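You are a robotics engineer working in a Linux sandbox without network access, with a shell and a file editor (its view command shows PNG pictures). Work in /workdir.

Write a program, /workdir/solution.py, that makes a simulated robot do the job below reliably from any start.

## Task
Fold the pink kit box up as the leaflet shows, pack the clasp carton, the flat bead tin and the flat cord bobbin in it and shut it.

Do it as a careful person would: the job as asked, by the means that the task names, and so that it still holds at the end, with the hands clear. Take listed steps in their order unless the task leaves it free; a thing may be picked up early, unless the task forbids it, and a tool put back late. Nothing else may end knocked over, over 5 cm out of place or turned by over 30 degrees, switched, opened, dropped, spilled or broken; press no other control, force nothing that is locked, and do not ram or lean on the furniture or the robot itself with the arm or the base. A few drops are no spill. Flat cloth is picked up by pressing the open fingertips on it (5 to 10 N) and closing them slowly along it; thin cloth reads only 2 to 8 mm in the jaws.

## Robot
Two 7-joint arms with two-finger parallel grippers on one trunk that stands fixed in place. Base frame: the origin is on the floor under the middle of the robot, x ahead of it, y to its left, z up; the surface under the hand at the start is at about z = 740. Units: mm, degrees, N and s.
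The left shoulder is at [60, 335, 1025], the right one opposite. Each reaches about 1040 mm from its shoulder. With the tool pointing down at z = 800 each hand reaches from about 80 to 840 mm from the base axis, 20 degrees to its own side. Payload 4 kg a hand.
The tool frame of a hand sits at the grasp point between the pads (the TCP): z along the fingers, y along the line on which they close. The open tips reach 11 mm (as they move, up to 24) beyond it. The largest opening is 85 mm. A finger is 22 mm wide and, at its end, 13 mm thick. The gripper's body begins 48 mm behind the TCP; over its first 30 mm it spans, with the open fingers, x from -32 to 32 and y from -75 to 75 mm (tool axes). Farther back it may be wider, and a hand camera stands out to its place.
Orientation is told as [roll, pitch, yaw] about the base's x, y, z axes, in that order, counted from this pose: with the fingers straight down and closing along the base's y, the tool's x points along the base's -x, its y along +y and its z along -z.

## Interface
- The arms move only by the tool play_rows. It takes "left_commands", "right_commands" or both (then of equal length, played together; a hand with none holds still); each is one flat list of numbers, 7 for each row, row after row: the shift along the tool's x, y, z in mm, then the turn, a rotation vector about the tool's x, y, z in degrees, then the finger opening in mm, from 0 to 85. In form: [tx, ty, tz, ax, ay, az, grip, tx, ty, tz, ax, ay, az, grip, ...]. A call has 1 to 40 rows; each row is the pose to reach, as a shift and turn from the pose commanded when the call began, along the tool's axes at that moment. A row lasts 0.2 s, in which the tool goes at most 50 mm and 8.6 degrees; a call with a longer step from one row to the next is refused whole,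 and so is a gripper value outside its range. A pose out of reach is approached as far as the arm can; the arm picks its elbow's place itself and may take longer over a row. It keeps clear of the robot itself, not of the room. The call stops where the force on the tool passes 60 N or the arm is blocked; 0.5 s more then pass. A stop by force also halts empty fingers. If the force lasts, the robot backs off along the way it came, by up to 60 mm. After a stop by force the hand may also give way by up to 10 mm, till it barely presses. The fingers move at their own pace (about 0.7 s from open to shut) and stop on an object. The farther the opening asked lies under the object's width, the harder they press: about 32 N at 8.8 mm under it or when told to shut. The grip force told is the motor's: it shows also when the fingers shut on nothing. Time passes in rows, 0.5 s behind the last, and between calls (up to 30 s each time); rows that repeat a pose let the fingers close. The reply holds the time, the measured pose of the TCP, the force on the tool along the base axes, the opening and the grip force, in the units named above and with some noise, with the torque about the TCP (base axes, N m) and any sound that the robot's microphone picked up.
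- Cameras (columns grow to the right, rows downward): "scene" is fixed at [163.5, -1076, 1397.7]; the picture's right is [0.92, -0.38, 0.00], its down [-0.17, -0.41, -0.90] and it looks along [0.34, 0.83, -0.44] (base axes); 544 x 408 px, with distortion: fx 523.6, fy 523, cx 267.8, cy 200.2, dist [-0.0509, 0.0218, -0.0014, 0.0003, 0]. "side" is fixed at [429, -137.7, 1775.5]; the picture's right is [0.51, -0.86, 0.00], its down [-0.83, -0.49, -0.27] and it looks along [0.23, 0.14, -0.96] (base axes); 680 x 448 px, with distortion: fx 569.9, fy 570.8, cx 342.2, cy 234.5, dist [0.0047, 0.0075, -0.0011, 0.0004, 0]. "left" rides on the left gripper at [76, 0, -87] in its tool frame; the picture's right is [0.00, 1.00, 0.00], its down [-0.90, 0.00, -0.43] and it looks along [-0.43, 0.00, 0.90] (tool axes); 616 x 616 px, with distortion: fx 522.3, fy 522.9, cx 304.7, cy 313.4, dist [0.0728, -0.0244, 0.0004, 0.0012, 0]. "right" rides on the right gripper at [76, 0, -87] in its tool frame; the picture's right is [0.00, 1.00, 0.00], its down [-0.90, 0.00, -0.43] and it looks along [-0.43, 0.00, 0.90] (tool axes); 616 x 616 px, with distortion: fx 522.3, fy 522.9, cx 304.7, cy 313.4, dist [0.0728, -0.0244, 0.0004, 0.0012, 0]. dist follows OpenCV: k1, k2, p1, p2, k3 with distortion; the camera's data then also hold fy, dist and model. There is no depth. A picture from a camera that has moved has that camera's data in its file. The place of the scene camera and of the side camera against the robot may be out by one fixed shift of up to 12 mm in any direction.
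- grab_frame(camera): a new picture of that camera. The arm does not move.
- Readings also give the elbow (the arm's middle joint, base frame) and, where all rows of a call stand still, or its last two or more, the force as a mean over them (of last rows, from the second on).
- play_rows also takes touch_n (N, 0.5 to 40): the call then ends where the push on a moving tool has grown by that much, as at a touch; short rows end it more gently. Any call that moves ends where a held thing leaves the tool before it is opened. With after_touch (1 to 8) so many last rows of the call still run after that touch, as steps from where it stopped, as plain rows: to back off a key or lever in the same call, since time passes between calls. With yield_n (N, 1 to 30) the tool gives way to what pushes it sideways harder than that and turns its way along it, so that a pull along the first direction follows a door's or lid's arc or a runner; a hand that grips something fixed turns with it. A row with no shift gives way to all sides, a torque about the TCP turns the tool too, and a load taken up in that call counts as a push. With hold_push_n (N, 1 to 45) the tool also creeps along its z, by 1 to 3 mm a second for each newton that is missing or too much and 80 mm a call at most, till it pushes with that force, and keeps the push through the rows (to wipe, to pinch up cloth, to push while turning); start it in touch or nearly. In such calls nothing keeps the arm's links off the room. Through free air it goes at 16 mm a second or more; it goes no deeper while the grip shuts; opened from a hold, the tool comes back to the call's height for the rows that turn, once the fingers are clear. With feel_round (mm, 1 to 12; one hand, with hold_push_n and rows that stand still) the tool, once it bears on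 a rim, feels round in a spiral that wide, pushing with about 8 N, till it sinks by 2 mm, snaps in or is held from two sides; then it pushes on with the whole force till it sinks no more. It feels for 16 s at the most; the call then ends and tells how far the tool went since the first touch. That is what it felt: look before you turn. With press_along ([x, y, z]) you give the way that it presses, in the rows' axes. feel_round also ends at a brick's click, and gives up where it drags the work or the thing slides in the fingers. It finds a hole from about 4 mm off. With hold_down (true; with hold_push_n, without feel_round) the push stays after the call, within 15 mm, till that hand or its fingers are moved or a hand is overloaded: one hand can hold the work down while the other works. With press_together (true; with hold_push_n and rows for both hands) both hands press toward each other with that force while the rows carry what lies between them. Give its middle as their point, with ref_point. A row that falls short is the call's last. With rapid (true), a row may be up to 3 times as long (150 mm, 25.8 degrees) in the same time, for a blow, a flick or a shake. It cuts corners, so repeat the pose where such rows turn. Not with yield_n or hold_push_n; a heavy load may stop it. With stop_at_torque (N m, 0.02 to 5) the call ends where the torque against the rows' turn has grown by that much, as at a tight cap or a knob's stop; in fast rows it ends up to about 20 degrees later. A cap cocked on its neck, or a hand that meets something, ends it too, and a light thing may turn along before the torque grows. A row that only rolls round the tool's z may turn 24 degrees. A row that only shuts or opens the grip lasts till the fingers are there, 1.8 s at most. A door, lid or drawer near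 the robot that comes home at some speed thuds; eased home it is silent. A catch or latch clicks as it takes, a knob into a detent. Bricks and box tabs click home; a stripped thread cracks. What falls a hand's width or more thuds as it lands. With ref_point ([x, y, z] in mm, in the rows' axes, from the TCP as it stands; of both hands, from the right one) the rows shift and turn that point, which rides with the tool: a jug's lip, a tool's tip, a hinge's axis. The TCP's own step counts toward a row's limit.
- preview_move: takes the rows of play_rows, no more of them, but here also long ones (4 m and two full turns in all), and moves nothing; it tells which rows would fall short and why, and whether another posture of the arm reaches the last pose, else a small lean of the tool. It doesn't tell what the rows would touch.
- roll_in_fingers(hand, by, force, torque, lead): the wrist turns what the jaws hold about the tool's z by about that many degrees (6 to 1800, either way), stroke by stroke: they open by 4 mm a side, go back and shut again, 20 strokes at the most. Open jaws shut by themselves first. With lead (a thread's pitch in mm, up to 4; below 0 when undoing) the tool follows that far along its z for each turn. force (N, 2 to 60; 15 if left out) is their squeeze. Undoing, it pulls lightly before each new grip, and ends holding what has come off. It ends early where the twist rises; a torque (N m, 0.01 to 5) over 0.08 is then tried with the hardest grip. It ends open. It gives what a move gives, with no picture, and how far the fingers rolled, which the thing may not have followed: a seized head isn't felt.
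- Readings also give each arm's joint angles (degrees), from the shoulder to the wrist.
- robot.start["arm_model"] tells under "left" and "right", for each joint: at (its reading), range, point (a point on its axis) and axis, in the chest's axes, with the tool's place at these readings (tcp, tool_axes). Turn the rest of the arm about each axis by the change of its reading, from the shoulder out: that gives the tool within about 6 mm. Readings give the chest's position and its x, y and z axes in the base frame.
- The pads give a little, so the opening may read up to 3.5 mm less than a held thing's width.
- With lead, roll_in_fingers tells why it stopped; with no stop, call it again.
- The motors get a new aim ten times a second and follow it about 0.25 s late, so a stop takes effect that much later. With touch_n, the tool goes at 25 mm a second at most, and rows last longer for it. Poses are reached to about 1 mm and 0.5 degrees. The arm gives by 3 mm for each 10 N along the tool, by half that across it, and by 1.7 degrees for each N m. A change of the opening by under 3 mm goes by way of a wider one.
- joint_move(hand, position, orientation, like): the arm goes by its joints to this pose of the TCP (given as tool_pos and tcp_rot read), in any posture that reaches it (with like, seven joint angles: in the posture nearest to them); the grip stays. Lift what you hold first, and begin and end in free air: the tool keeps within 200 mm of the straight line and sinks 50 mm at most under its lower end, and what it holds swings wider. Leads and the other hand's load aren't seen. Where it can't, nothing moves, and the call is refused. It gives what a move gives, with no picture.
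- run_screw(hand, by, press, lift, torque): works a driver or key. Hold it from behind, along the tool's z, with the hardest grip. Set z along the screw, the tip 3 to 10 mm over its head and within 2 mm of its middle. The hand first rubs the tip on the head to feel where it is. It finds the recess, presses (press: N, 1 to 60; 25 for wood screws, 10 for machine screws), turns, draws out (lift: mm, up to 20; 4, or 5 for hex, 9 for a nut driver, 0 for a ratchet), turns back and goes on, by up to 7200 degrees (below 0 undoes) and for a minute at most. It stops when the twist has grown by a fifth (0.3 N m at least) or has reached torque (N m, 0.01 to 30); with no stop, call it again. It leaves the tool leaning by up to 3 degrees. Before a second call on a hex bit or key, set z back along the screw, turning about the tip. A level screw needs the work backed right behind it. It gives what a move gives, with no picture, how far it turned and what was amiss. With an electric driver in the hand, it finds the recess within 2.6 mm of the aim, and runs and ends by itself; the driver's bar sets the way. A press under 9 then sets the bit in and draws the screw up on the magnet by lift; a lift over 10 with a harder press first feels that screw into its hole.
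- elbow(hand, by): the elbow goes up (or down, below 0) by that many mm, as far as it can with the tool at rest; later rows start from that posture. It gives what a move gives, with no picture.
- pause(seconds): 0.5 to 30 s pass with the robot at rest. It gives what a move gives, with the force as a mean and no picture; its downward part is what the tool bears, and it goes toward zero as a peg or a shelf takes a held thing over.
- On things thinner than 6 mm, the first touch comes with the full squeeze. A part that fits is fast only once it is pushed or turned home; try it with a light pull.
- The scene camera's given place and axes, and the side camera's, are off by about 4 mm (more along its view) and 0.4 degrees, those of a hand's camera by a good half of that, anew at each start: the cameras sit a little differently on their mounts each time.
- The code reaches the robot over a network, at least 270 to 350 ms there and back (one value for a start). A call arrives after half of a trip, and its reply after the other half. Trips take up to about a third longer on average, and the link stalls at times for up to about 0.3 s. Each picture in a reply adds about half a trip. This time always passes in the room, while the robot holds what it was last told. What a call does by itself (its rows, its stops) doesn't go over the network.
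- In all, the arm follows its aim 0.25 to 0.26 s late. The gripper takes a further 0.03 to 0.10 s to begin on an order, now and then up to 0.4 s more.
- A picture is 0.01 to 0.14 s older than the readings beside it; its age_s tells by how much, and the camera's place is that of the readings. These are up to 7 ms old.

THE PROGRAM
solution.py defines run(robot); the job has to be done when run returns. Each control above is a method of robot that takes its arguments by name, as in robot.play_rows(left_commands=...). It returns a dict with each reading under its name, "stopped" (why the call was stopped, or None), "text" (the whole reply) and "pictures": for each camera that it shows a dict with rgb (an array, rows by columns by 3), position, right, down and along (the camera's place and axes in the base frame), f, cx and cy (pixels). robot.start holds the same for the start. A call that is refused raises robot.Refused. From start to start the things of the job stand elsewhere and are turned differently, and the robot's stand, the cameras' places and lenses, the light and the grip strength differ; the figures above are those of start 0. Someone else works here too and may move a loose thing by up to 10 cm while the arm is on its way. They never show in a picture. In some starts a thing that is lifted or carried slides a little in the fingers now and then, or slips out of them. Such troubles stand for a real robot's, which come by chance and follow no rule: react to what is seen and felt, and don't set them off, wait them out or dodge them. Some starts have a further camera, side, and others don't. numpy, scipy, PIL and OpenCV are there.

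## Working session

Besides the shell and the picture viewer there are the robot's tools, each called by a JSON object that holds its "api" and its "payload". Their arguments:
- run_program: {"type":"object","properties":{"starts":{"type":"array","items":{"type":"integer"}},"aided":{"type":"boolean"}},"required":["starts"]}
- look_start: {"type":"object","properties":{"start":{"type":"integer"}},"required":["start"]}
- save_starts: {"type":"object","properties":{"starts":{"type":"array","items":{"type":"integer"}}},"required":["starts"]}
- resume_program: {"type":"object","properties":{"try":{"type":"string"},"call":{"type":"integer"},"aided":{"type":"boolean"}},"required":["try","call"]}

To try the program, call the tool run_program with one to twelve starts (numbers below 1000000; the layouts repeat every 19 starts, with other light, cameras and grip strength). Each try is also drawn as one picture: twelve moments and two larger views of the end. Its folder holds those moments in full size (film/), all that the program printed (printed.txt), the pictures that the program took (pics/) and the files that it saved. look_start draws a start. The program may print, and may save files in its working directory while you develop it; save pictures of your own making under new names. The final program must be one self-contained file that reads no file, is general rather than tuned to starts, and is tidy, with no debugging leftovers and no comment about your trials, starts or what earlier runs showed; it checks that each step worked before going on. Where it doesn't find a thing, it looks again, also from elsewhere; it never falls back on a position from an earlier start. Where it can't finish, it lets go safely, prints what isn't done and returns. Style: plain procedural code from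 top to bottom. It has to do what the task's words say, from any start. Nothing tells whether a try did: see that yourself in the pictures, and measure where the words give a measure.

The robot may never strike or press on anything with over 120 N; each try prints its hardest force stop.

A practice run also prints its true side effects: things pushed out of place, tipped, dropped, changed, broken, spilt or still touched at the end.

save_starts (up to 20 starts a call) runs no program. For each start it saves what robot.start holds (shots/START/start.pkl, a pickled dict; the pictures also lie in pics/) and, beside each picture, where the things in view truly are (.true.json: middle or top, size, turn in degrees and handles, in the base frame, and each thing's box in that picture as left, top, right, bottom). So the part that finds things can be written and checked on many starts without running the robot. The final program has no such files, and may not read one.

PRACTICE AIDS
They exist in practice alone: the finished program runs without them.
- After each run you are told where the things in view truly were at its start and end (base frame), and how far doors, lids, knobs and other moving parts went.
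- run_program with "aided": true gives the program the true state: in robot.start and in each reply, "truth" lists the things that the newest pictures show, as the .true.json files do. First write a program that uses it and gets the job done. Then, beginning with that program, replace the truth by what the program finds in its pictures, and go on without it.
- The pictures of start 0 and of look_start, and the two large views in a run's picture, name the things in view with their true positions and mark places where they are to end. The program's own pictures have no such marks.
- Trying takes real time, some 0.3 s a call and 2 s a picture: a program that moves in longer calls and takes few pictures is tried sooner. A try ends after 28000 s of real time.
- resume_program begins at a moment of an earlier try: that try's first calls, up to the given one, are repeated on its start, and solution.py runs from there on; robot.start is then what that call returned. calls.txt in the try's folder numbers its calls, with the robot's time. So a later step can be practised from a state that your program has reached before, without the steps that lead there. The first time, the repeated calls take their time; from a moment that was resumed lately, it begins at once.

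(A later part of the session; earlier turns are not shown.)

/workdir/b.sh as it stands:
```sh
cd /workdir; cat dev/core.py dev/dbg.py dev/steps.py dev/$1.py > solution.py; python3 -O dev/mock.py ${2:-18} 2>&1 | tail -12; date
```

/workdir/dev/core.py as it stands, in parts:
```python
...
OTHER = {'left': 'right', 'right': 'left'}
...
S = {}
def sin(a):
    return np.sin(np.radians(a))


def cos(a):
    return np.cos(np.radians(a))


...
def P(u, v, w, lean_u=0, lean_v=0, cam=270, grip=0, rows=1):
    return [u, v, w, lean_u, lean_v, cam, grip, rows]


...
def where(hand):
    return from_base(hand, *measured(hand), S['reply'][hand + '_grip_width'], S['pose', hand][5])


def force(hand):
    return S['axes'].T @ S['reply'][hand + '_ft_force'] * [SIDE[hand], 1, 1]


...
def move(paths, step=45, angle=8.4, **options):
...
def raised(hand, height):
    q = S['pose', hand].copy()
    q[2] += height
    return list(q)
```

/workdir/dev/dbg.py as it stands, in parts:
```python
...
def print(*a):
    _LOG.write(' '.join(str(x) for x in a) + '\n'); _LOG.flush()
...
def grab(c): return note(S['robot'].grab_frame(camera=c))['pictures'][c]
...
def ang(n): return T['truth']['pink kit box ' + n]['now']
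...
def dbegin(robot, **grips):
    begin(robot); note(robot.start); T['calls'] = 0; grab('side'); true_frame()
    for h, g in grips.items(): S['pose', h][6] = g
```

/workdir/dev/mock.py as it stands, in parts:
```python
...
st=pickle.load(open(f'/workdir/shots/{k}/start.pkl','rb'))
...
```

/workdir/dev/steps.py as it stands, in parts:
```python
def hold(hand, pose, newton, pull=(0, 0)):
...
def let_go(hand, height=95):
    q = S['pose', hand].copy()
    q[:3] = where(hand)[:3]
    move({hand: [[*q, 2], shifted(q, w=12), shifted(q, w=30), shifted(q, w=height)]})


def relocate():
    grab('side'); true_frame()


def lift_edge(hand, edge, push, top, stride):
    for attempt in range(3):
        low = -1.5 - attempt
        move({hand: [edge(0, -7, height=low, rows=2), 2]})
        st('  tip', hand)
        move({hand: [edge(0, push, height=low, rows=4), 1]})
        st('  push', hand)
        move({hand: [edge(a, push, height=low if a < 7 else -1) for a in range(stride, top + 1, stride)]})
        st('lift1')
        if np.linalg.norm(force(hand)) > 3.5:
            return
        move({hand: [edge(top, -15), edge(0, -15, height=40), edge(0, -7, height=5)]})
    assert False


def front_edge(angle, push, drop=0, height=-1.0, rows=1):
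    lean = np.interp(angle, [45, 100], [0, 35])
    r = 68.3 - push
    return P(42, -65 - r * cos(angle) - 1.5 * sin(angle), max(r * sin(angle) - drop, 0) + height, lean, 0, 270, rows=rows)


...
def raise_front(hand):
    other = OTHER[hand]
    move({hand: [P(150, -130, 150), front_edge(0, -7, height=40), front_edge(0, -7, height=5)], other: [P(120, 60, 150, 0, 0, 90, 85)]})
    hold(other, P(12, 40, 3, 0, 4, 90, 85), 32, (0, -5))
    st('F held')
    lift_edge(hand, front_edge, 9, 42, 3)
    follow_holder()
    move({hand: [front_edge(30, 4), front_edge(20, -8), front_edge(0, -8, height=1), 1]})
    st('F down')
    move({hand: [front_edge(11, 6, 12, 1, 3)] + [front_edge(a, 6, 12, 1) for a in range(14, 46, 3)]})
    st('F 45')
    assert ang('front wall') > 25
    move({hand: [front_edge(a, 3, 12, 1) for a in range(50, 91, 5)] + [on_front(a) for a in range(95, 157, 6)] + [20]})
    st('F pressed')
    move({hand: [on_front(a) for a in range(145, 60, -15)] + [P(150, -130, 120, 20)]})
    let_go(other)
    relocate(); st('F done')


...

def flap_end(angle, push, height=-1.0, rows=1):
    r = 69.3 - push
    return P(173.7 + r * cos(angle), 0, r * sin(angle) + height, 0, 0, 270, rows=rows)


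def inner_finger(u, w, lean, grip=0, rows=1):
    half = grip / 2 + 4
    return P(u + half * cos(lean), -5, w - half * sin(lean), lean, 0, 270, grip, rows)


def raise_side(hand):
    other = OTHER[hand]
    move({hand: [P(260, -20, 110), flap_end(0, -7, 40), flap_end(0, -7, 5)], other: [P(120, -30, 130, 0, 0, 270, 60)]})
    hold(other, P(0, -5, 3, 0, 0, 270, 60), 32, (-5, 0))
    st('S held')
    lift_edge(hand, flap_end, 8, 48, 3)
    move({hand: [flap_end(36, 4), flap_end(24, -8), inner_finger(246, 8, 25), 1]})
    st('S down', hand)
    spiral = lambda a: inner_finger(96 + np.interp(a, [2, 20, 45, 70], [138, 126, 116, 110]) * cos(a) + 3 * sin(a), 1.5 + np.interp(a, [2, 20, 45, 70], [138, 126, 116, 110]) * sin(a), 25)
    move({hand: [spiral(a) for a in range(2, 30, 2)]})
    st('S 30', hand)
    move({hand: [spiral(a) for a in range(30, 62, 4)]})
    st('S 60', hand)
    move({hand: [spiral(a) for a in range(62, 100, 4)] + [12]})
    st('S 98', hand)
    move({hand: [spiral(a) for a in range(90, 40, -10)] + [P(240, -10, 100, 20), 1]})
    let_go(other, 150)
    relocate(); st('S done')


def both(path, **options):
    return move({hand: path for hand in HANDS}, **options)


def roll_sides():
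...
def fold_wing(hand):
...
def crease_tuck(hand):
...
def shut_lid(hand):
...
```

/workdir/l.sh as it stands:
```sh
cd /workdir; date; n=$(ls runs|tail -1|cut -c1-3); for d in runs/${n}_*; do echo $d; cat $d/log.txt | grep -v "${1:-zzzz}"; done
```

```bash
sh /workdir/l.sh
```

```text
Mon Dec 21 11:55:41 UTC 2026
runs/030_start16
    hold [ 1.8  0.4 15.2]
    hold [ 2.7 -0.3 24.2]
    hold [ 2.1  2.6 27.5]
    hold [ 0.5  2.9 28.5]
F held #7 t15 | l [  40.4 -140.8    5.3] F[1 0 1] | r [11.8 40.   2.4] F[ 0  3 28] g85.4 |  box [0 0 1] 0 t0
  tip #8 t16 | l [  40.7 -141.    -0. ] F[ 0 -1  3] |  box [0 0 1] 0 t0
  push #9 t18 | l [  41.5 -134.    -0. ] F[ -1 -14   6] |  box [0 0 2] 0 t0
lift1 #10 t22 | l [  44.1 -120.7   38.1] F[  4 -16   6] | r [12.5 41.6  1.9] F[ 0  6 27] g85.9 | fw=33 box [0 2 1] -1 t0
F down #11 t24 | l [  42.2 -141.5    0.9] F[ 0 -1  0] | r [11.8 40.1  1.9] F[ 0  5 28] g85.9 | fw=12 box [-1  0  2] -1 t0
F 45 #12 t27 | l [  41.6 -116.7   32.5] F[ 0 -9  3] | r [11.9 40.   1.9] F[ 0  5 27] g85.9 | fw=41 box [-1  0  2] -1 t0
F pressed #13 t36 | l [ 49.  -18.7  35.2] F[ 1 -5 10] | r [12.  39.9  1.8] F[ 1  4 28] g85.9 | fw=147 lfe=-28 rfe=-28 box [-1  0  1] -1 t0
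F done #16 t42 | l [ 145.5 -132.7  118.9] F[ 0 -1  0] | r [13.4 38.7 96.6] F[-1  1  0] g85.2 | fw=84 lfe=-12 rfe=-12 box [0 0 2] 0 t0
    !! left hand out of reach, approached as far as the arm can: row 11 (row 11: joint 4 at its end (1 is at the shoulder); short by 26.0 mm and 1.0 degrees)
    hold [ 2.7  0.7 18.2]
    hold [ 2.7 -0.9 24.5]
    hold [ 2.2 -3.6 26.4]
held #21 t55 | l [119.2 209.9  64.3] F[ 0  0 -1] | r [  0.5 -11.3   4.3] F[ 2 -4 26] g85.9 |  box [0 0 1] 0 t0
    !! left hand out of reach, approached as far as the arm can: row 1 (row 1: joint 4 at its end (1 is at the shoulder); short by 21.0 mm and 1.0 degrees)
  tip #22 t56 | l [116.9 212.9  50.4] F[0 0 0] |  box [0 0 1] 0 t0
    !! left hand out of reach, approached as far as the arm can: row 4 (row 4: joint 4 at its end (1 is at the shoulder); short by 14.0 mm and 1.0 degrees)
  push #23 t58 | l [109.4 215.   11.5] F[0 1 0] |  box [0 0 1] 0 t0
    !! left hand out of reach, approached as far as the arm can: row 1 (row 1: joint 4 at its end (1 is at the shoulder); short by 7.0 mm and 1.0 degrees)
lift1 #24 t59 | l [107.7 215.4   9. ] F[1 0 0] | r [  0.4 -11.2   4.3] F[ 2 -4 27] g85.9 |  box [0 0 1] 0 t0
    !! left hand out of reach, approached as far as the arm can: row 4 (row 4: joint 4 at its end (1 is at the shoulder); short by 12.0 mm and 1.0 degrees)
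    !! left hand out of reach, approached as far as the arm can: row 2 (row 2: joint 4 at its end (1 is at the shoulder); short by 38.0 mm and 2.0 degrees)
  tip #26 t62 | l [105.6 207.6  69.9] F[-1  0  0] |  box [0 0 1] 0 t0
    !! left hand out of reach, approached as far as the arm can: row 4 (row 4: joint 4 at its end (1 is at the shoulder); short by 10.0 mm and 1.0 degrees)
  push #27 t64 | l [108.3 215.5   5.9] F[0 0 0] |  box [0 0 1] 0 t0
    !! left hand out of reach, approached as far as the arm can: row 1 (row 1: joint 4 at its end (1 is at the shoulder); short by 4.0 mm and 1.0 degrees)
lift1 #28 t66 | l [106.7 215.4   4.6] F[0 0 0] | r [  0.4 -11.1   4.3] F[ 2 -4 27] g85.9 |  box [0 0 1] 0 t0
    !! left hand out of reach, approached as far as the arm can: row 4 (row 4: joint 4 at its end (1 is at the shoulder); short by 12.0 mm and 1.0 degrees)
    !! left hand out of reach, approached as far as the arm can: row 2 (row 2: joint 4 at its end (1 is at the shoulder); short by 39.0 mm and 2.0 degrees)
  tip #30 t70 | l [106.8 207.9  68.3] F[1 0 0] |  box [0 0 1] 0 t0
    !! left hand out of reach, approached as far as the arm can: row 4 (row 4: joint 4 at its end (1 is at the shoulder); short by 10.0 mm and 1.0 degrees)
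  push #31 t72 | l [107.2 214.9   6.6] F[0 0 0] |  box [0 0 1] 0 t0
    !! left hand out of reach, approached as far as the arm can: row 1 (row 1: joint 4 at its end (1 is at the shoulder); short by 5.0 mm and 1.0 degrees)
lift1 #32 t73 | l [107.  214.9   4.9] F[ 0  0 -1] | r [  0.4 -11.    4.2] F[ 1 -3 27] g85.9 |  box [0 0 1] 0 t0
    !! left hand out of reach, approached as far as the arm can: row 4 (row 4: joint 4 at its end (1 is at the shoulder); short by 12.0 mm and 1.0 degrees)
runs/030_start18
    hold [-0.4 -1.7 16.1]
    hold [ 2.  -1.4 24.3]
    hold [-0.2  3.3 28.8]
    hold [ 1.   2.4 29.9]
F held #7 t14 | l [  42.6 -139.5    2.9] F[ 0 -1  0] | r [11.2 38.7  2.3] F[ 1  2 30] g85.6 |  box [0 0 1] 0 t0
  tip #8 t16 | l [  42.7 -139.4    0. ] F[1 0 6] |  box [0 0 1] 0 t0
  push #9 t18 | l [  41.7 -134.5    0. ] F[  3 -15   7] |  box [0 0 1] 0 t0
lift1 #10 t22 | l [  44.4 -120.5   38.6] F[  2 -16   5] | r [11.5 40.3  2.1] F[ 0  5 29] g85.6 | fw=34 box [-1  1  1] -1 t0
F down #11 t23 | l [  42.5 -141.9    1.6] F[0 1 0] | r [11.2 38.9  2.1] F[ 1  5 29] g85.6 | fw=12 box [-1  0  1] -1 t0
F 45 #12 t27 | l [  42.4 -116.9   32.6] F[ 2 -9  3] | r [11.2 38.9  2.1] F[ 1  6 29] g85.6 | fw=41 box [-1  0  1] -1 t0
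F pressed #13 t36 | l [ 50.3 -17.7  35.3] F[ 2 -6  9] | r [11.5 38.8  2. ] F[ 2  4 29] g86.2 | fw=148 lfe=-29 rfe=-29 box [-1  0  1] -1 t0
F done #16 t41 | l [ 149.8 -128.8  120.5] F[0 0 0] | r [13.5 38.2 97.4] F[1 0 1] g85.1 | fw=84 lfe=-12 rfe=-12 box [0 0 2] 0 t0
    hold [ 0.6  1.9 18.2]
    hold [ 1.4 -3.8 25.6]
held #20 t52 | l [106.2 231.9   8.1] F[0 0 0] | r [  1.1 -10.8   4.4] F[ 1 -4 26] g85.5 |  box [0 0 1] 0 t0
  tip #21 t54 | l [106.1 231.5  -0.1] F[ 0 -1  0] |  box [0 0 1] 0 t0
  push #22 t55 | l [108.6 223.4   1. ] F[0 8 0] |  box [0 0 1] 0 t0
lift1 #23 t61 | l [107.9 175.6 113.5] F[1 5 3] | r [  0.7 -11.3   4.4] F[ 2 -3 26] g85.5 | bw=36 lid=13 llw=8 box [-1  0  1] 0 t0
under #24 t67 | l [ 70.5 249.9  11.1] F[0 1 0] | bw=11 lid=-0 llw=1 box [-1  0  1] 0 t0
100 #25 t72 | l [ 65.6  29.3 194.6] F[-1  1  0] | bw=96 lid=8 box [-1  0  1] 0 t0
    hold [-2.9 -2.3 20.5]
    hold [-1.5 -1.8 27. ]
    hold [ 0.2 -2.3 28.3]
flap #33 t93 | l [ 63.9 235.2  70.8] F[0 0 0] | r [171.1  -0.6   4.4] F[ 0 -2 28] g84.5 | lid=1 box [0 0 2] 0 t0
pressed #35 t105 | l [ 0.8 13.6 34. ] F[ 3  2 10] | r [171.1  -0.7   4.4] F[ 0 -2 29] g84.5 | bw=146 lbe=-23 rbe=-23 box [0 0 1] 0 t0
B done #37 t111 | l [220.   60.1 198.6] F[ 0 -1  0] | r [171.1  -0.6   4.4] F[ 0 -1 28] g84.5 | bw=84 lbe=-8 rbe=-8 box [0 0 2] 0 t0
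ear 1 #40 t119 | l [108.6 -51.2  16.2] F[ 1 -1  0] g45.0 | fw=90 lfe=70 box [0 0 2] 0 t0
ear 3 #41 t123 | l [ 65.5 -44.6  37.7] F[1 0 0] g26.1 | fw=88 lfe=138 box [1 0 2] 0 t0
ear 4 #42 t128 | l [ 61.4 -52.5  38.4] F[ 0 -1  1] g13.5 | lfe=161 box [1 0 2] 0 t0
ear done #43 t130 | l [189.8 -59.8  60.3] F[0 0 0] g45.4 | lfe=90 box [0 0 2] 0 t0
ear 1 #46 t137 | l [111.  52.  16.] F[1 1 0] g45.4 | lbe=66 box [0 0 2] 0 t0
ear 3 #47 t142 | l [66.7 46.3 39.2] F[1 0 0] g26.1 | lbe=138 box [0 0 2] 0 t0
ear 4 #48 t146 | l [61.7 52.9 39.8] F[0 1 1] g13.2 | lbe=161 box [0 0 2] 0 t0
ear done #49 t149 | l [191.   60.5  60.1] F[ 0  0 -2] g45.3 | lbe=90 box [0 0 2] 0 t0
    hold [-2.2 -0.5 20.4]
    hold [-0.8 -0.8 26. ]
    hold [-1.3 -0.9 29.4]
ear 1 #60 t173 | r [110.7 -53.2  16.7] F[ 0 -1  0] g44.9 | fw=91 rfe=66 box [0 1 2] 0 t0
ear 3 #61 t177 | r [ 66.9 -47.2  38.3] F[0 0 0] g26.5 | fw=84 rfe=138 box [0 1 2] 0 t0
ear 4 #62 t181 | r [ 62.  -53.7  39.2] F[1 0 0] g12.9 | rfe=162 box [0 1 2] 0 t0
ear done #63 t184 | r [188.8 -59.9  60.5] F[0 0 0] g45.2 | rfe=91 box [0 1 2] 0 t0
ear 1 #66 t190 | r [110.   49.7  15.3] F[1 1 1] g45.2 | rbe=69 box [0 0 2] 0 t0
ear 3 #67 t194 | r [66.8 45.9 39.3] F[1 0 1] g26.9 | rbe=137 box [0 0 2] 0 t0
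ear 4 #68 t198 | r [61.7 51.6 39. ] F[1 0 0] g13.7 | bw=86 rbe=161 box [0 0 2] 0 t0
ear done #69 t202 | r [191.2  59.8  60.5] F[0 1 0] g44.6 | rbe=90 box [ 0 -1  2] 0 t0
ears done #74 t213 | l [221.9 -40.1 148.5] F[0 0 0] g59.7 | r [251.6 -38.9 151.4] F[0 0 0] |  box [0 0 1] 0 t0
    hold [ 0.5  0.2 17.2]
    hold [ 6.5 -2.4 25.4]
    hold [ 4.6 -0.3 28.2]
    hold [ 4.1 -1.6 31.6]
S held #81 t224 | l [-0.4 -7.4  1.8] F[ 4 -2 32] g63.9 | r [251.6  -0.2   5.7] F[0 1 1] | bw=84 lid=-1 box [0 0 1] 0 t0
  tip #82 t227 | r [252.   -0.1   0.1] F[-1 -1  2] |  box [0 0 1] 0 t0
  push #83 t229 | r [239.4   2.    2.3] F[ 5 -2  8] |  box [0 0 1] 0 t0
lift1 #84 t233 | l [-0.3 -7.3  1.8] F[ 6 -2 33] g63.0 | r [216.2   0.4  44.7] F[0 1 0] |  box [0 0 1] 0 t0
  tip #86 t237 | r [250.8   0.4  -0.1] F[ 1 -1  6] |  box [0 1 1] 0 t0
  push #87 t238 | r [239.3   2.    2. ] F[5 0 8] |  box [0 1 1] 0 t0
lift1 #88 t242 | l [-0.5 -7.2  1.8] F[ 6 -1 32] g63.0 | r [216.2   0.8  44.5] F[0 0 0] |  box [0 1 1] 0 t0
  tip #90 t246 | r [251.7   2.1   0. ] F[ 1 -1  9] |  box [0 1 1] 0 t0
  push #91 t248 | r [240.    3.    1.7] F[ 7 -1 12] |  box [0 1 1] 0 t0
lift1 #92 t252 | l [-0.7 -7.2  1.8] F[ 6 -1 31] g63.0 | r [215.2   0.7  43.9] F[0 0 0] |  box [1 1 1] 0 t0
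```

```bash
cd /workdir; sed -n 73,76p runs/030_start18/calls.txt; python3 - <<'E'
s=open('dev/steps.py').read()
a=s.index("def lift_edge(");b=s.index("def front_edge")
s=s[:a]+'''def lift_edge(hand, edge, push, top, stride):
    for attempt in range(4):
        low = -1.0
        move({hand: [edge(0, -5, height=low, rows=2), 2]})
        low += np.clip(force(hand)[2] / 2.2 - where(hand)[2] - 0.8, -3, 3)
        st('  tip', hand)
        p = push + (0, -1.5, 1.5, 3)[attempt]
        move({hand: [edge(0, p, height=low, rows=4), 1]})
        st('  push', hand)
        move({hand: [edge(a, p, height=low if a < 7 else -1) for a in range(stride, top + 1, stride)]})
        st('lift1', hand)
        if np.linalg.norm(force(hand)) > 2.5:
            return
        move({hand: [edge(top, -15), edge(0, -15, height=40), edge(0, -7, height=5)]})
    assert False


'''+s[b:]
s=s.replace("lift_edge(hand, front_edge, 9, 42, 3)","lift_edge(hand, front_edge, 7, 42, 3)")
a=s.index("def flap_end(");b=s.index("def inner_finger")
s=s[:a]+'''def flap_end(angle, push, height=-1.0, rows=1):
    r = 69.3 - push
    return P(176.7 + r * cos(angle), 0, r * sin(angle) + height, 0, 0, 0, rows=rows)


def under_flap(angle, r=None):
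    r = r or np.interp(angle, [2, 20, 45, 70, 85, 100], [137, 125, 114, 100, 66, 60])
    return P(93 + r * cos(angle) + 1.5 * sin(angle) + 10, -5, 1.5 + r * sin(angle) - 1.5 * cos(angle) - 4.6 + 6 * (angle < 4), 25, 0, 0)


'''+s[b:]
a=s.index("def raise_side(");b=s.index("def both")
s=s[:a]+'''def raise_side(hand):
    other = OTHER[hand]
    move({hand: [P(260, -20, 110, 0, 0, 0), flap_end(0, -7, 40), flap_end(0, -7, 5)], other: [P(120, -30, 130, 0, 0, 270, 60)]})
    hold(other, P(0, -5, 3, 0, 0, 270, 60), 25, (-3, 0))
    st('S held')
    lift_edge(hand, flap_end, 4.5, 48, 3)
    move({hand: [flap_end(36, 2), flap_end(24, -8), P(252, -5, 7, 25, 0, 0), 1]})
    st('S down', hand)
    move({hand: [under_flap(a) for a in range(2, 30, 2)]})
    st('S 30', hand)
    move({hand: [under_flap(a) for a in range(30, 62, 4)]})
    st('S 60', hand)
    move({hand: [under_flap(a) for a in range(62, 95, 4)] + [15]})
    st('S 94', hand)
    move({hand: [under_flap(a) for a in range(86, 20, -10)] + [P(260, -10, 70, 20, 0, 0), 1]})
    let_go(other, 150)
    relocate(); st('S done')


'''+s[b:]
open('dev/steps.py','w').write(s)
E
cat > dev/e9.py <<'E'


def run(robot):
    dbegin(robot, right=0, left=60)
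    raise_side('right')
    move({'left': [P(120, -40, 200, 0, 0, 270, 0), P(240, -20, 160, 0, 0, 180)], 'right': [P(260, -20, 170, 0, 0, 30), P(200, -40, 200, 0, 0, 270, 60)]})
    raise_side('left')
    move({'left': [P(260, -20, 170, 0, 0, 30), P(240, -20, 170)], 'right': [raised('right', 40), P(240, -20, 180)]})
    roll_sides()
    grab('scene')
    fold_wing('left')
    fold_wing('right')
    crease_tuck('right')
    shut_lid('right')
    grab('scene')
E
sed -i "s/other: \[P(120, -30, 130, 0, 0, 270, 60)\]/other: [P(100, -30, 180, 0, 0, 270, 60), P(0, -5, 150, 0, 0, 270, 60)]/" dev/steps.py
sh b.sh e9
```

```text
73 212.6 s play_rows
74 213.0 s grab_frame
75 213.6 s grab_frame
76 215.9 s play_rows
ok 92 calls 259 s
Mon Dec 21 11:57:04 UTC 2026
```

{"api": "resume_program", "payload": {"try": "runs/030_start18", "call": 74, "aided": true}}

```text
start 18: the program crashed; ended at 330 s after 46 calls; force stops 0; side effects: none; picture: runs/031_start18/film.png
truly, at the start (base frame, mm): pink kit box middle [464.0, -50.0, 741.0], turned -88.0 degrees; clasp carton middle [706.0, -337.0, 748.0], turned 125.0 degrees; pink kit box inside top [468.0, -49.0, 743.0], turned -88.0 degrees; flat bead tin middle [619.0, -238.0, 748.0], turned -6.0 degrees; flat cord bobbin middle [652.0, 243.0, 748.0], turned 74.0 degrees; pink kit box left inner wall middle [455.0, 153.0, 741.0], turned to 0.0 degrees (shut 90.0, open 0.0); pink kit box left wall top middle [457.0, 116.0, 741.0], turned to 0.0 degrees (shut 90.0, open 0.0); pink kit box left outer wall middle [458.0, 78.0, 741.0], turned to -0.0 degrees (shut 90.0, open 0.0); pink kit box left back ear middle [546.0, 68.0, 741.0], turned to 0.0 degrees (shut 90.0, open 0.0); pink kit box left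 lid wing middle [634.0, 65.0, 741.0], turned to 0.0 degrees (shut 90.0, open 0.0); pink kit box left front ear middle [372.0, 60.0, 741.0], turned to -0.0 degrees (shut 90.0, open 0.0); pink kit box right inner wall middle [472.0, -253.0, 741.0], turned to 0.0 degrees (shut 90.0, open 0.0); pink kit box right wall top middle [471.0, -215.0, 741.0], turned to 0.0 degrees (shut 90.0, open 0.0); pink kit box right outer wall middle [469.0, -178.0, 741.0], turned to -0.0 degrees (shut 90.0, open 0.0); pink kit box back wall middle [552.0, -46.0, 741.0], turned to -0.0 degrees (shut 90.0, open 0.0); pink kit box right front ear middle [381.0, -167.0, 741.0], turned to -0.0 degrees (shut 90.0, open 0.0)
truly, at the end (base frame, mm): pink kit box middle [353.0, -5.0, 795.0], turned -96.0 degrees; clasp carton middle [706.0, -337.0, 748.0], turned 125.0 degrees; pink kit box inside top [355.0, -5.0, 791.0], turned -96.0 degrees; flat bead tin middle [619.0, -238.0, 748.0], turned -6.0 degrees; flat cord bobbin middle [652.0, 243.0, 748.0], turned 74.0 degrees; pink kit box left front ear middle [393.0, 82.0, 833.0], turned to 88.2 degrees (shut 90.0, open 0.0); pink kit box left wall top middle [424.0, 124.0, 803.0], turned to 48.7 degrees (shut 90.0, open 0.0); pink kit box left inner wall middle [434.0, 89.0, 805.0], turned to 61.6 degrees (shut 90.0, open 0.0); pink kit box left outer wall middle [392.0, 106.0, 799.0], turned to 51.5 degrees (shut 90.0, open 0.0); pink kit box right wall top middle [394.0, -146.0, 803.0], turned to 47.1 degrees (shut 90.0, open 0.0); pink kit box left back ear middle [403.0, 81.0, 766.0], turned to 86.8 degrees (shut 90.0, open 0.0); pink kit box right inner wall middle [412.0, -115.0, 805.0], turned to 62.1 degrees (shut 90.0, open 0.0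); pink kit box front wall middle [378.0, -8.0, 857.0], turned to 83.4 degrees (shut 90.0, open 0.0); pink kit box right front ear middle [373.0, -98.0, 833.0], turned to 89.1 degrees (shut 90.0, open 0.0); pink kit box right outer wall middle [367.0, -122.0, 799.0], turned to 51.5 degrees (shut 90.0, open 0.0); pink kit box left lid wing middle [492.0, 88.0, 742.0], turned to 0.8 degrees (shut 90.0, open 0.0)
truly, parts that move: pink kit box left inner wall turns from 90 (shut) to 0 (open) degrees: 0 at the start, -0.1 to 111.5 on the way, 61.6 at the end; pink kit box left wall top turns from 90 (shut) to 0 (open) degrees: 0 at the start, -1.1 to 89.5 on the way, 48.7 at the end; pink kit box left outer wall turns from 90 (shut) to 0 (open) degrees: -0 at the start, -1 to 92.6 on the way, 51.5 at the end; pink kit box left back ear turns from 90 (shut) to 0 (open) degrees: 0 at the start, -24 to 161.2 on the way, 86.8 at the end; pink kit box left lid wing turns from 90 (shut) to 0 (open) degrees: 0 at the start, 0 to 8.4 on the way, 0.8 at the end; pink kit box left front ear turns from 90 (shut) to 0 (open) degrees: -0 at the start, -27.9 to 163.6 on the way, 88.2 at the end; pink kit box right inner wall turns from 90 (shut) to 0 (open) degrees: 0 at the start, 0 to 109.7 on the way, 62.1 at the end; pink kit box right wall top turns from 90 (shut) to 0 (open) degrees: 0 at the start, -1.1 to 89.1 on the way, 47.1 at the end
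Traceback (most recent call last):
  File "solution.py", line 469, in run
    roll_sides()
    ~~~~~~~~~~^^
  File "solution.py", line 388, in roll_sides
    st('R out'); relocate(); st('R done'); assert min(T['truth'].get('pink kit box %s outer wall' % h, {'now': 90})['now'] for h in HANDS) > 80
                                                  ^^^^^^^^^^^^^^^^^^^^^^^^^^^^^^^^^^^^^^^^^^^^^^^^^^^^^^^^^^^^^^^^^^^^^^^^^^^^^^^^^^^^^^^^^^^^^
AssertionError
```

```bash
sh /workdir/l.sh "    hold"
```

```text
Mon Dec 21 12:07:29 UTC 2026
runs/031_start18
S held #7 t222 | l [-3.6 -7.8  1.8] F[ 3 -2 22] g62.6 | r [254.2  -2.7   4.1] F[0 0 0] | bw=84 fw=84 lbe=90 lfe=92 rbe=90 rfe=92 box [0 0 1] 0 t0
  tip #8 t224 | r [252.  -2.   0.] F[ 0 -2  5] |  box [0 0 1] 0 t0
  push #9 t226 | r [247.   -1.    0.1] F[10  2  1] |  box [0 0 1] 0 t0
lift1 #10 t230 | r [221.7  -1.   46.7] F[3 0 2] | riw=39 rwt=14 box [0 0 1] 0 t0
S down #11 t232 | r [252.4  -6.4   5.8] F[-1  0  0] | riw=16 rwt=1 box [0 0 1] 0 t0
S 30 #12 t235 | r [209.5  -5.2  51.5] F[1 0 0] | riw=32 row=12 rwt=10 box [0 0 1] 0 t0
S 60 #13 t238 | r [159.9  -5.8  87.2] F[2 0 0] | row=45 box [0 0 1] 0 t0
S 94 #14 t244 | r [100.1  -5.4  72. ] F[ 7 -7 31] | rbe=111 rfe=110 riw=17 row=92 rwt=2 box [0 0 1] 0 t0
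S done #18 t250 | l [ -0.9  -7.  152.1] F[0 0 0] g59.6 | r [260.4 -10.3  69.9] F[ 1 -1  1] | rbe=90 rfe=92 rwt=-1 box [0 0 1] 0 t0
S held #24 t271 | l [255.1   0.    4.9] F[0 1 0] | r [-0.  -7.8  1.9] F[ 3 -1 24] g62.7 | row=48 box [0 0 1] 0 t0
  tip #25 t272 | l [252.4  -0.5  -0.2] F[1 0 5] |  box [0 0 1] 0 t0
  push #26 t274 | l [247.2  -0.2  -0.1] F[8 0 1] |  box [0 0 1] 0 t0
lift1 #27 t278 | l [226.6  -0.2  48.4] F[ 9 -1  8] | liw=36 lwt=11 box [0 0 1] 0 t0
S down #28 t280 | l [252.9  -5.    7.7] F[-1  0  0] | liw=14 lwt=1 box [0 0 1] 0 t0
S 30 #29 t284 | l [212.4  -5.   52.4] F[ 1  0 -1] | liw=29 low=13 lwt=10 box [0 0 1] 0 t0
S 60 #30 t287 | l [161.7  -5.1  87.4] F[2 0 1] | low=45 box [0 0 1] 0 t0
S 94 #31 t292 | l [100.2  -4.8  71.9] F[ 7 -6 26] | lbe=116 lfe=114 liw=15 low=93 lwt=2 box [0 0 1] 0 t0
S done #35 t298 | l [260.9  -8.3  69.6] F[0 0 0] | r [ -0.6  -8.3 150.9] F[0 1 0] g60.1 | lbe=90 lfe=92 lwt=-1 box [0 0 1] 0 t0
R start #38 t309 | l [247.8  -4.   82.5] F[0 1 0] g60.7 | r [247.1  -5.2  81.5] F[0 0 0] g60.6 | low=48 box [0 0 1] 0 t0
R up #39 t313 | l [131.1  -3.4 108.3] F[0 0 0] g60.7 | r [131.3  -5.3 108.3] F[0 0 0] g60.6 | liw=18 low=83 lwt=3 riw=19 row=82 rwt=3 box [ 0 -1  2] 0 t0
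R flat #40 t316 | l [74.9 -3.1 67.4] F[0 0 2] g60.7 | r [73.8 -4.4 67.8] F[0 0 1] g60.7 | liw=41 low=90 lwt=50 riw=43 row=90 rwt=48 box [0 0 1] 0 t0
R 40 #41 t318 | l [74.  -3.7 40.6] F[-1  0  2] g46.4 | r [71.6 -5.  40.2] F[-1  0  1] g45.8 | lfe=89 low=88 lwt=88 rwt=87 box [0 0 1] 0 t0
R 70 #42 t321 | l [82.9 -4.  27.1] F[0 1 2] g24.5 | r [82.  -5.2 27.7] F[0 1 1] g26.0 | liw=71 rfe=91 riw=70 rwt=89 box [0 0 1] 0 t0
R 90 #43 t323 | l [87.4 -3.6 27. ] F[-5 -1  6] g15.4 | r [87.  -4.8 26.7] F[-6 -1  6] g16.4 | liw=99 lwt=74 riw=94 rwt=77 box [0 0 1] 0 t0
R pinch #44 t326 | l [89.6 -3.4 27.2] F[-2  0  5] g9.1 | r [90.8 -4.4 26.9] F[-1 -1  8] g9.2 | liw=112 low=90 lwt=68 riw=110 rwt=70 box [1 1 1] 0 t0
R out #45 t330 | l [201.8 -38.  151. ] F[0 0 0] g35.4 | r [198.6 -40.4 149.5] F[0 0 0] g35.3 | lbe=87 liw=62 low=52 lwt=49 rfe=89 riw=62 row=52 rwt=47 box [ -47 -110   55] -8 t82
R done #46 t330 | l [163.5  50.2 151. ] F[1 0 0] g35.4 | r [233.3 103.5 149.5] F[0 0 0] g35.3 |  box [ 0  0 55] 0 t82
```

```bash
cd /workdir; grep -n " 32[01]\.\| 31[0-9]\." runs/031_start18/calls.txt; python3 - <<'E'
s=open('dev/steps.py').read()
s=s.replace("[2, 20, 45, 70, 85, 100], [137, 125, 114, 100, 66, 60]","[2, 20, 45, 70], [137, 125, 114, 108]")
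s=s.replace("range(62, 95, 4)] + [15]","range(62, 99, 4)] + [12]")
open('dev/steps.py','w').write(s)
E
cat > dev/e9.py <<'E'


def run(robot):
    dbegin(robot, right=26, left=26)
    W = lambda g, w, rows=1, u=89.7: P(u, -5, w, 0, 0, 270, g, rows)
    def check():
        both([W(24, 30, 2, 84), 3]); st('open')
        return ang('left inner wall') + ang('left wall top') > 172
    st('start')
    both([W(20, 34, 2, 85.5), W(15, 32, 2, 88), 2]); st('g15')
    both([W(11, 30, 2), 2]); st('g11')
    both([W(11, 24, 3), 2]); st('down')
    if not check():
        both([W(20, 34, 2, 85.5), W(14, 34, 2, 88), W(8.5, 34, 2), 3]); st('g8')
        for w in (30, 26, 22, 18):
            both([W(8.5, w, 2), 1]); st('down')
        if not check():
            both([W(20, 50, 2, 85.5), W(14, 50, 2, 88), W(8.5, 50, 2), 3]); st('g8')
            for w in (46, 42, 38):
                both([W(8.5, w, 2), 1]); st('down')
            check()
    grab('left'); grab('side')
E
sh b.sh e9
```

```text
113:113 312.9 s play_rows
114:114 315.8 s play_rows
115:115 318.4 s play_rows
116:116 320.7 s play_rows
ok 15 calls 28 s
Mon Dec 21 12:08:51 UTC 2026
```

{"api": "resume_program", "payload": {"try": "runs/031_start18", "call": 116, "aided": true}}

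```text
start 18: the program ran to its end; ended at 330 s after 7 calls; force stops 0; side effects: none; picture: runs/032_start18/film.png
truly, at the start (base frame, mm): pink kit box middle [464.0, -50.0, 741.0], turned -88.0 degrees; clasp carton middle [706.0, -337.0, 748.0], turned 125.0 degrees; pink kit box inside top [468.0, -49.0, 743.0], turned -88.0 degrees; flat bead tin middle [619.0, -238.0, 748.0], turned -6.0 degrees; flat cord bobbin middle [652.0, 243.0, 748.0], turned 74.0 degrees; pink kit box left inner wall middle [455.0, 153.0, 741.0], turned to 0.0 degrees (shut 90.0, open 0.0); pink kit box left wall top middle [457.0, 116.0, 741.0], turned to 0.0 degrees (shut 90.0, open 0.0); pink kit box left outer wall middle [458.0, 78.0, 741.0], turned to -0.0 degrees (shut 90.0, open 0.0); pink kit box left back ear middle [546.0, 68.0, 741.0], turned to 0.0 degrees (shut 90.0, open 0.0); pink kit box left lid wing middle [634.0, 65.0, 741.0], turned to 0.0 degrees (shut 90.0, open 0.0); pink kit box left front ear middle [372.0, 60.0, 741.0], turned to -0.0 degrees (shut 90.0, open 0.0); pink kit box right inner wall middle [472.0, -253.0, 741.0], turned to 0.0 degrees (shut 90.0, open 0.0); pink kit box right wall top middle [471.0, -215.0, 741.0], turned to 0.0 degrees (shut 90.0, open 0.0); pink kit box right outer wall middle [469.0, -178.0, 741.0], turned to -0.0 degrees (shut 90.0, open 0.0); pink kit box back wall middle [552.0, -46.0, 741.0], turned to -0.0 degrees (shut 90.0, open 0.0); pink kit box right front ear middle [381.0, -167.0, 741.0], turned to -0.0 degrees (shut 90.0, open 0.0)
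truly, at the end (base frame, mm): pink kit box middle [466.0, -47.0, 741.0], turned -88.0 degrees; clasp carton middle [706.0, -337.0, 748.0], turned 125.0 degrees; pink kit box inside top [470.0, -46.0, 743.0], turned -88.0 degrees; flat bead tin middle [619.0, -238.0, 748.0], turned -6.0 degrees; flat cord bobbin middle [652.0, 243.0, 748.0], turned 74.0 degrees; pink kit box left inner wall middle [462.0, 38.0, 779.0], turned to 105.5 degrees (shut 90.0, open 0.0); pink kit box right inner wall middle [469.0, -131.0, 779.0], turned to 106.6 degrees (shut 90.0, open 0.0); pink kit box left outer wall middle [462.0, 47.0, 776.0], turned to 89.6 degrees (shut 90.0, open 0.0); pink kit box right outer wall middle [469.0, -140.0, 776.0], turned to 89.7 degrees (shut 90.0, open 0.0); pink kit box right wall top middle [469.0, -137.0, 812.0], turned to 69.7 degrees (shut 90.0, open 0.0); pink kit box left wall top middle [462.0, 44.0, 812.0], turned to 70.2 degrees (shut 90.0, open 0.0); pink kit box right front ear middle [435.0, -138.0, 777.0], turned to 89.5 degrees (shut 90.0, open 0.0); pink kit box left front ear middle [428.0, 42.0, 777.0], turned to 89.4 degrees (shut 90.0, open 0.0); pink kit box front wall middle [408.0, -49.0, 775.0], turned to 83.6 degrees (shut 90.0, open 0.0); pink kit box left lid wing middle [529.0, 63.0, 862.0], turned to 1.1 degrees (shut 90.0, open 0.0); pink kit box right lid wing middle [538.0, -151.0, 862.0], turned to 0.3 degrees (shut 90.0, open 0.0)
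truly, parts that move: pink kit box left inner wall turns from 90 (shut) to 0 (open) degrees: 0 at the start, 0 to 105.5 on the way, 105.5 at the end; pink kit box left wall top turns from 90 (shut) to 0 (open) degrees: 0 at the start, -0.5 to 90.2 on the way, 70.2 at the end; pink kit box left outer wall turns from 90 (shut) to 0 (open) degrees: -0 at the start, -0.1 to 92.2 on the way, 89.6 at the end; pink kit box left back ear turns from 90 (shut) to 0 (open) degrees: 0 at the start, 0 to 110 on the way, 89.4 at the end; pink kit box left lid wing turns from 90 (shut) to 0 (open) degrees: 0 at the start, 0 to 1.1 on the way, 1.1 at the end; pink kit box left front ear turns from 90 (shut) to 0 (open) degrees: -0 at the start, -0 to 107.9 on the way, 89.4 at the end; pink kit box right inner wall turns from 90 (shut) to 0 (open) degrees: 0 at the start, 0 to 106.6 on the way, 106.6 at the end; pink kit box right wall top turns from 90 (shut) to 0 (open) degrees: 0 at the start, -0.5 to 90.1 on the way, 69.7 at the end
```

```bash
sh /workdir/l.sh "    hold"
```

```text
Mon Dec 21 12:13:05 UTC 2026
runs/032_start18
start #1 t320 | l [82.4 -4.7 27.5] F[-1 -2  2] g26.7 | r [83.6 -5.3 25.7] F[-2  0  2] g24.8 | fw=84 lbe=90 lfe=90 liw=69 low=89 lwt=90 rbe=89 rfe=89 riw=68 row=89 rwt=90 box [0 0 1] 0 t0
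g15 #2 t323 | l [87.  -5.  31.7] F[-4  0  0] g17.4 | r [86.9 -5.6 31.6] F[-4  0 -1] g16.2 | liw=91 lwt=79 riw=96 rwt=75 box [ 0 -2  5] 0 t3
g11 #3 t325 | l [88.6 -4.9 30.5] F[-4  1  1] g12.7 | r [89.  -5.2 30.3] F[-3 -1  0] g12.6 | liw=105 lwt=70 riw=106 rwt=70 box [ 0 -1  4] 0 t2
down #4 t327 | l [88.4 -5.3 28. ] F[-3 -1  7] g12.7 | r [89.  -5.4 27.4] F[-3 -2  6] g12.6 |  box [ 0 -1  1] 0 t0
open #5 t329 | l [84.6 -5.8 29.1] F[ 0  0 -1] g23.7 | r [84.2 -5.8 29.4] F[ 0 -1  0] g24.1 |  box [0 0 1] 0 t0
```

```bash
cd /workdir; cat > dev/e9.py <<'E'


def run(robot):
    dbegin(robot, right=26, left=26)
    W = lambda g, w, rows=1, u=89.7: P(u, -5, w, 0, 0, 270, g, rows)
    def check():
        both([W(24, 30, 2, 84), 3]); st('open')
    both([W(20, 26, 2, 85.5), W(15, 24, 2, 88), 2]); st('g15')
    both([W(7, 23, 2), 3]); st('g7')
    print(S['reply']['text'])
    both([W(7, 18, 2), 2]); st('down')
    both([W(7, 14, 2), 2]); st('down')
    both([W(11, 24, 2), 2]); st('g11')
    check()
    both([W(24, 80, 3, 84), W(0, 80, 3, 90), 2]); st('over')
    for w in (72, 69, 66, 63):
        both([W(0, w, 2, 88), 1]); st('press top')
    both([W(0, 90, 2, 88), 1]); st('up')
    both([P(40, -20, 110, 25, 0, 0, 0)])
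    grab('left'); grab('side')
E
sed -i 's/both(\[P(40, -20, 110, 25, 0, 0, 0)\])/move({"right": [P(200, -20, 150)], "left": [P(90, -5, 110, 0, 0, 270, 85), P(100, -10, 110, 0, 0, 180, 85)]})/' dev/e9.py; sh b.sh e9
```

```text
ok 13 calls 25 s
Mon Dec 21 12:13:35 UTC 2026
```

{"api": "resume_program", "payload": {"try": "runs/031_start18", "call": 116, "aided": true}}

```text
start 18: the program ran to its end; ended at 346 s after 16 calls; force stops 0; side effects: none; picture: runs/033_start18/film.png
truly, at the start (base frame, mm): pink kit box middle [464.0, -50.0, 741.0], turned -88.0 degrees; clasp carton middle [706.0, -337.0, 748.0], turned 125.0 degrees; pink kit box inside top [468.0, -49.0, 743.0], turned -88.0 degrees; flat bead tin middle [619.0, -238.0, 748.0], turned -6.0 degrees; flat cord bobbin middle [652.0, 243.0, 748.0], turned 74.0 degrees; pink kit box left inner wall middle [455.0, 153.0, 741.0], turned to 0.0 degrees (shut 90.0, open 0.0); pink kit box left wall top middle [457.0, 116.0, 741.0], turned to 0.0 degrees (shut 90.0, open 0.0); pink kit box left outer wall middle [458.0, 78.0, 741.0], turned to -0.0 degrees (shut 90.0, open 0.0); pink kit box left back ear middle [546.0, 68.0, 741.0], turned to 0.0 degrees (shut 90.0, open 0.0); pink kit box left lid wing middle [634.0, 65.0, 741.0], turned to 0.0 degrees (shut 90.0, open 0.0); pink kit box left front ear middle [372.0, 60.0, 741.0], turned to -0.0 degrees (shut 90.0, open 0.0); pink kit box right inner wall middle [472.0, -253.0, 741.0], turned to 0.0 degrees (shut 90.0, open 0.0); pink kit box right wall top middle [471.0, -215.0, 741.0], turned to 0.0 degrees (shut 90.0, open 0.0); pink kit box right outer wall middle [469.0, -178.0, 741.0], turned to -0.0 degrees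 (shut 90.0, open 0.0); pink kit box back wall middle [552.0, -46.0, 741.0], turned to -0.0 degrees (shut 90.0, open 0.0); pink kit box right front ear middle [381.0, -167.0, 741.0], turned to -0.0 degrees (shut 90.0, open 0.0)
truly, at the end (base frame, mm): pink kit box middle [466.0, -46.0, 741.0], turned -88.0 degrees; clasp carton middle [706.0, -337.0, 748.0], turned 125.0 degrees; pink kit box inside top [470.0, -46.0, 743.0], turned -88.0 degrees; flat bead tin middle [619.0, -238.0, 748.0], turned -6.0 degrees; flat cord bobbin middle [652.0, 243.0, 748.0], turned 74.0 degrees; pink kit box left wall top middle [463.0, 44.0, 811.0], turned to 86.2 degrees (shut 90.0, open 0.0); pink kit box left lid wing middle [529.0, 63.0, 862.0], turned to 1.0 degrees (shut 90.0, open 0.0); pink kit box left inner wall middle [463.0, 40.0, 777.0], turned to 93.2 degrees (shut 90.0, open 0.0); pink kit box left outer wall middle [462.0, 47.0, 776.0], turned to 89.5 degrees (shut 90.0, open 0.0); pink kit box left front ear middle [429.0, 42.0, 777.0], turned to 89.4 degrees (shut 90.0, open 0.0); pink kit box left back ear middle [496.0, 45.0, 777.0], turned to 89.4 degrees (shut 90.0, open 0.0); pink kit box lid middle [534.0, -44.0, 862.0], turned to -0.7 degrees (shut 90.0, open 0.0); pink kit box right lid wing middle [537.0, -151.0, 862.0], turned to 0.3 degrees (shut 90.0, open 0.0); pink kit box front wall middle [408.0, -48.0, 775.0], turned to 83.6 degrees (shut 90.0, open 0.0); pink kit box back wall middle [524.0, -44.0, 776.0], turned to 83.7 degrees (shut 90.0, open 0.0); pink kit box right wall top middle [469.0, -137.0, 811.0], turned to 86.9 degrees (shut 90.0, open 0.0)
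truly, parts that move: pink kit box left inner wall turns from 90 (shut) to 0 (open) degrees: 0 at the start, 0 to 109.5 on the way, 93.2 at the end; pink kit box left wall top turns from 90 (shut) to 0 (open) degrees: 0 at the start, 0 to 90.2 on the way, 86.2 at the end; pink kit box left outer wall turns from 90 (shut) to 0 (open) degrees: -0 at the start, -0 to 90.4 on the way, 89.5 at the end; pink kit box left back ear turns from 90 (shut) to 0 (open) degrees: 0 at the start, 0 to 89.4 on the way, 89.4 at the end; pink kit box left lid wing turns from 90 (shut) to 0 (open) degrees: 0 at the start, 0 to 1.1 on the way, 1 at the end; pink kit box left front ear turns from 90 (shut) to 0 (open) degrees: -0 at the start, -0 to 90.4 on the way, 89.4 at the end; pink kit box right inner wall turns from 90 (shut) to 0 (open) degrees: 0 at the start, 0 to 107.6 on the way, 92.5 at the end; pink kit box right wall top turns from 90 (shut) to 0 (open) degrees: 0 at the start, 0 to 90.1 on the way, 86.9 at the end
```

```bash
sh /workdir/l.sh "    hold"; cd /workdir; ls runs/033*/pics
```

```text
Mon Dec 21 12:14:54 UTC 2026
runs/033_start18
g15 #2 t323 | l [85.8 -4.4 26.6] F[-5  0  5] g19.0 | r [86.1 -5.  26.1] F[-4  2  4] g18.6 | bw=84 fw=84 lfe=89 liw=85 low=89 lwt=83 rfe=89 riw=88 row=89 rwt=81 box [0 0 1] 0 t0
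g7 #3 t325 | l [90.1 -4.2 27. ] F[-1  0  9] g10.3 | r [89.8 -4.8 25.8] F[ 0 -1  8] g9.4 | liw=109 lwt=69 riw=108 rwt=73 box [0 0 1] 0 t0
time: 325.1
left_tool_pos: [458.6, 42.9, 791.1]
left_tcp_rot: [-0.1, -0.1, 2.1]
left_ft_force: [-0.2, -0.7, 9.2]
left_mean force: [-0.23, -1.34, 8.83]
left_moment: [-0.03, 0.01, 0.02]
left_grip_width: 10.3
left_gripper_force: 10.8
left_joint angles: [12.4, 49.5, -38.9, 95.3, 38.9, 49.4, 110.2]
left_elbow: [371.0, 269.4, 1304.4]
right_tool_pos: [464.3, -136.9, 789.9]
right_tcp_rot: [0.0, 0.0, 2.1]
right_ft_force: [-1.3, -0.3, 8.1]
right_mean force: [-1.0, 1.46, 7.55]
right_moment: [0.0, 0.07, 0.02]
right_grip_width: 9.4
right_gripper_force: 8.2
right_joint angles: [-13.0, 62.9, -69.8, 103.7, 66.1, 66.0, 101.6]
right_elbow: [418.3, -425.4, 1222.0]
left joints allow a turn about the tool's z of: [80.0, -360.0]
right joints allow a turn about the tool's z of: [360.0, -80.0]
chest position: [-0.2, -0.0, 1024.7]
chest axes: [[1.0, 0.0, 0.0003], [0.0, 1.0, 0.0], [-0.0003, 0.0, 1.0]]
    !! heard: click, click
down #4 t327 | l [89.9 -4.  25.3] F[-1  0 13] g10.3 | r [89.9 -4.5 23.5] F[ 0 -2 11] g9.6 | riw=100 rwt=80 box [0 0 1] 0 t0
    !! heard: click, click
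down #5 t328 | l [90.4 -4.  19.9] F[-1  1 10] g9.8 | r [89.7 -3.8 19.8] F[-1 -1 11] g9.6 | liw=100 lwt=80 box [0 0 1] 0 t0
g11 #6 t330 | l [90.7 -5.8 23.3] F[0 0 1] g10.8 | r [89.5 -5.5 23.3] F[0 0 1] g10.8 |  box [-1  0  1] 0 t0
open #7 t332 | l [84.7 -5.3 29.8] F[0 0 0] g24.0 | r [83.3 -6.  30. ] F[ 0  1 -1] g23.6 |  box [0 0 1] 0 t0
over #8 t334 | l [90.1 -5.4 79.6] F[1 0 0] | r [90.5 -5.  79.7] F[-1  0  0] |  box [0 0 1] 0 t0
press top #9 t336 | l [88.6 -5.5 72.8] F[0 0 2] | r [87.6 -5.2 72.6] F[ 1 -1  3] |  box [0 0 1] 0 t0
press top #10 t337 | l [88.3 -5.5 72.5] F[-1 -1  7] | r [87.2 -5.2 72.3] F[ 3 -2 10] |  box [0 0 1] 0 t0
press top #11 t339 | l [87.8 -5.6 72.4] F[ 2 -2 15] | r [87.1 -5.3 72.1] F[ 0 -1 14] | rfe=91 riw=95 rwt=84 box [0 0 1] 0 t0
press top #12 t340 | l [87.5 -5.6 71.6] F[ 2 -3 19] | r [87.  -5.3 71.7] F[ 4 -1 18] | liw=93 lwt=87 riw=92 rwt=87 box [0 0 1] 0 t0
up #13 t342 | l [88.8 -4.4 90. ] F[ 0 -2 -1] | r [87.1 -5.4 88.8] F[0 0 0] | rfe=89 box [-1  0  1] 0 t0
153_side.json
153_side.png
168_left.json
168_left.png
169_side.json
169_side.png
```

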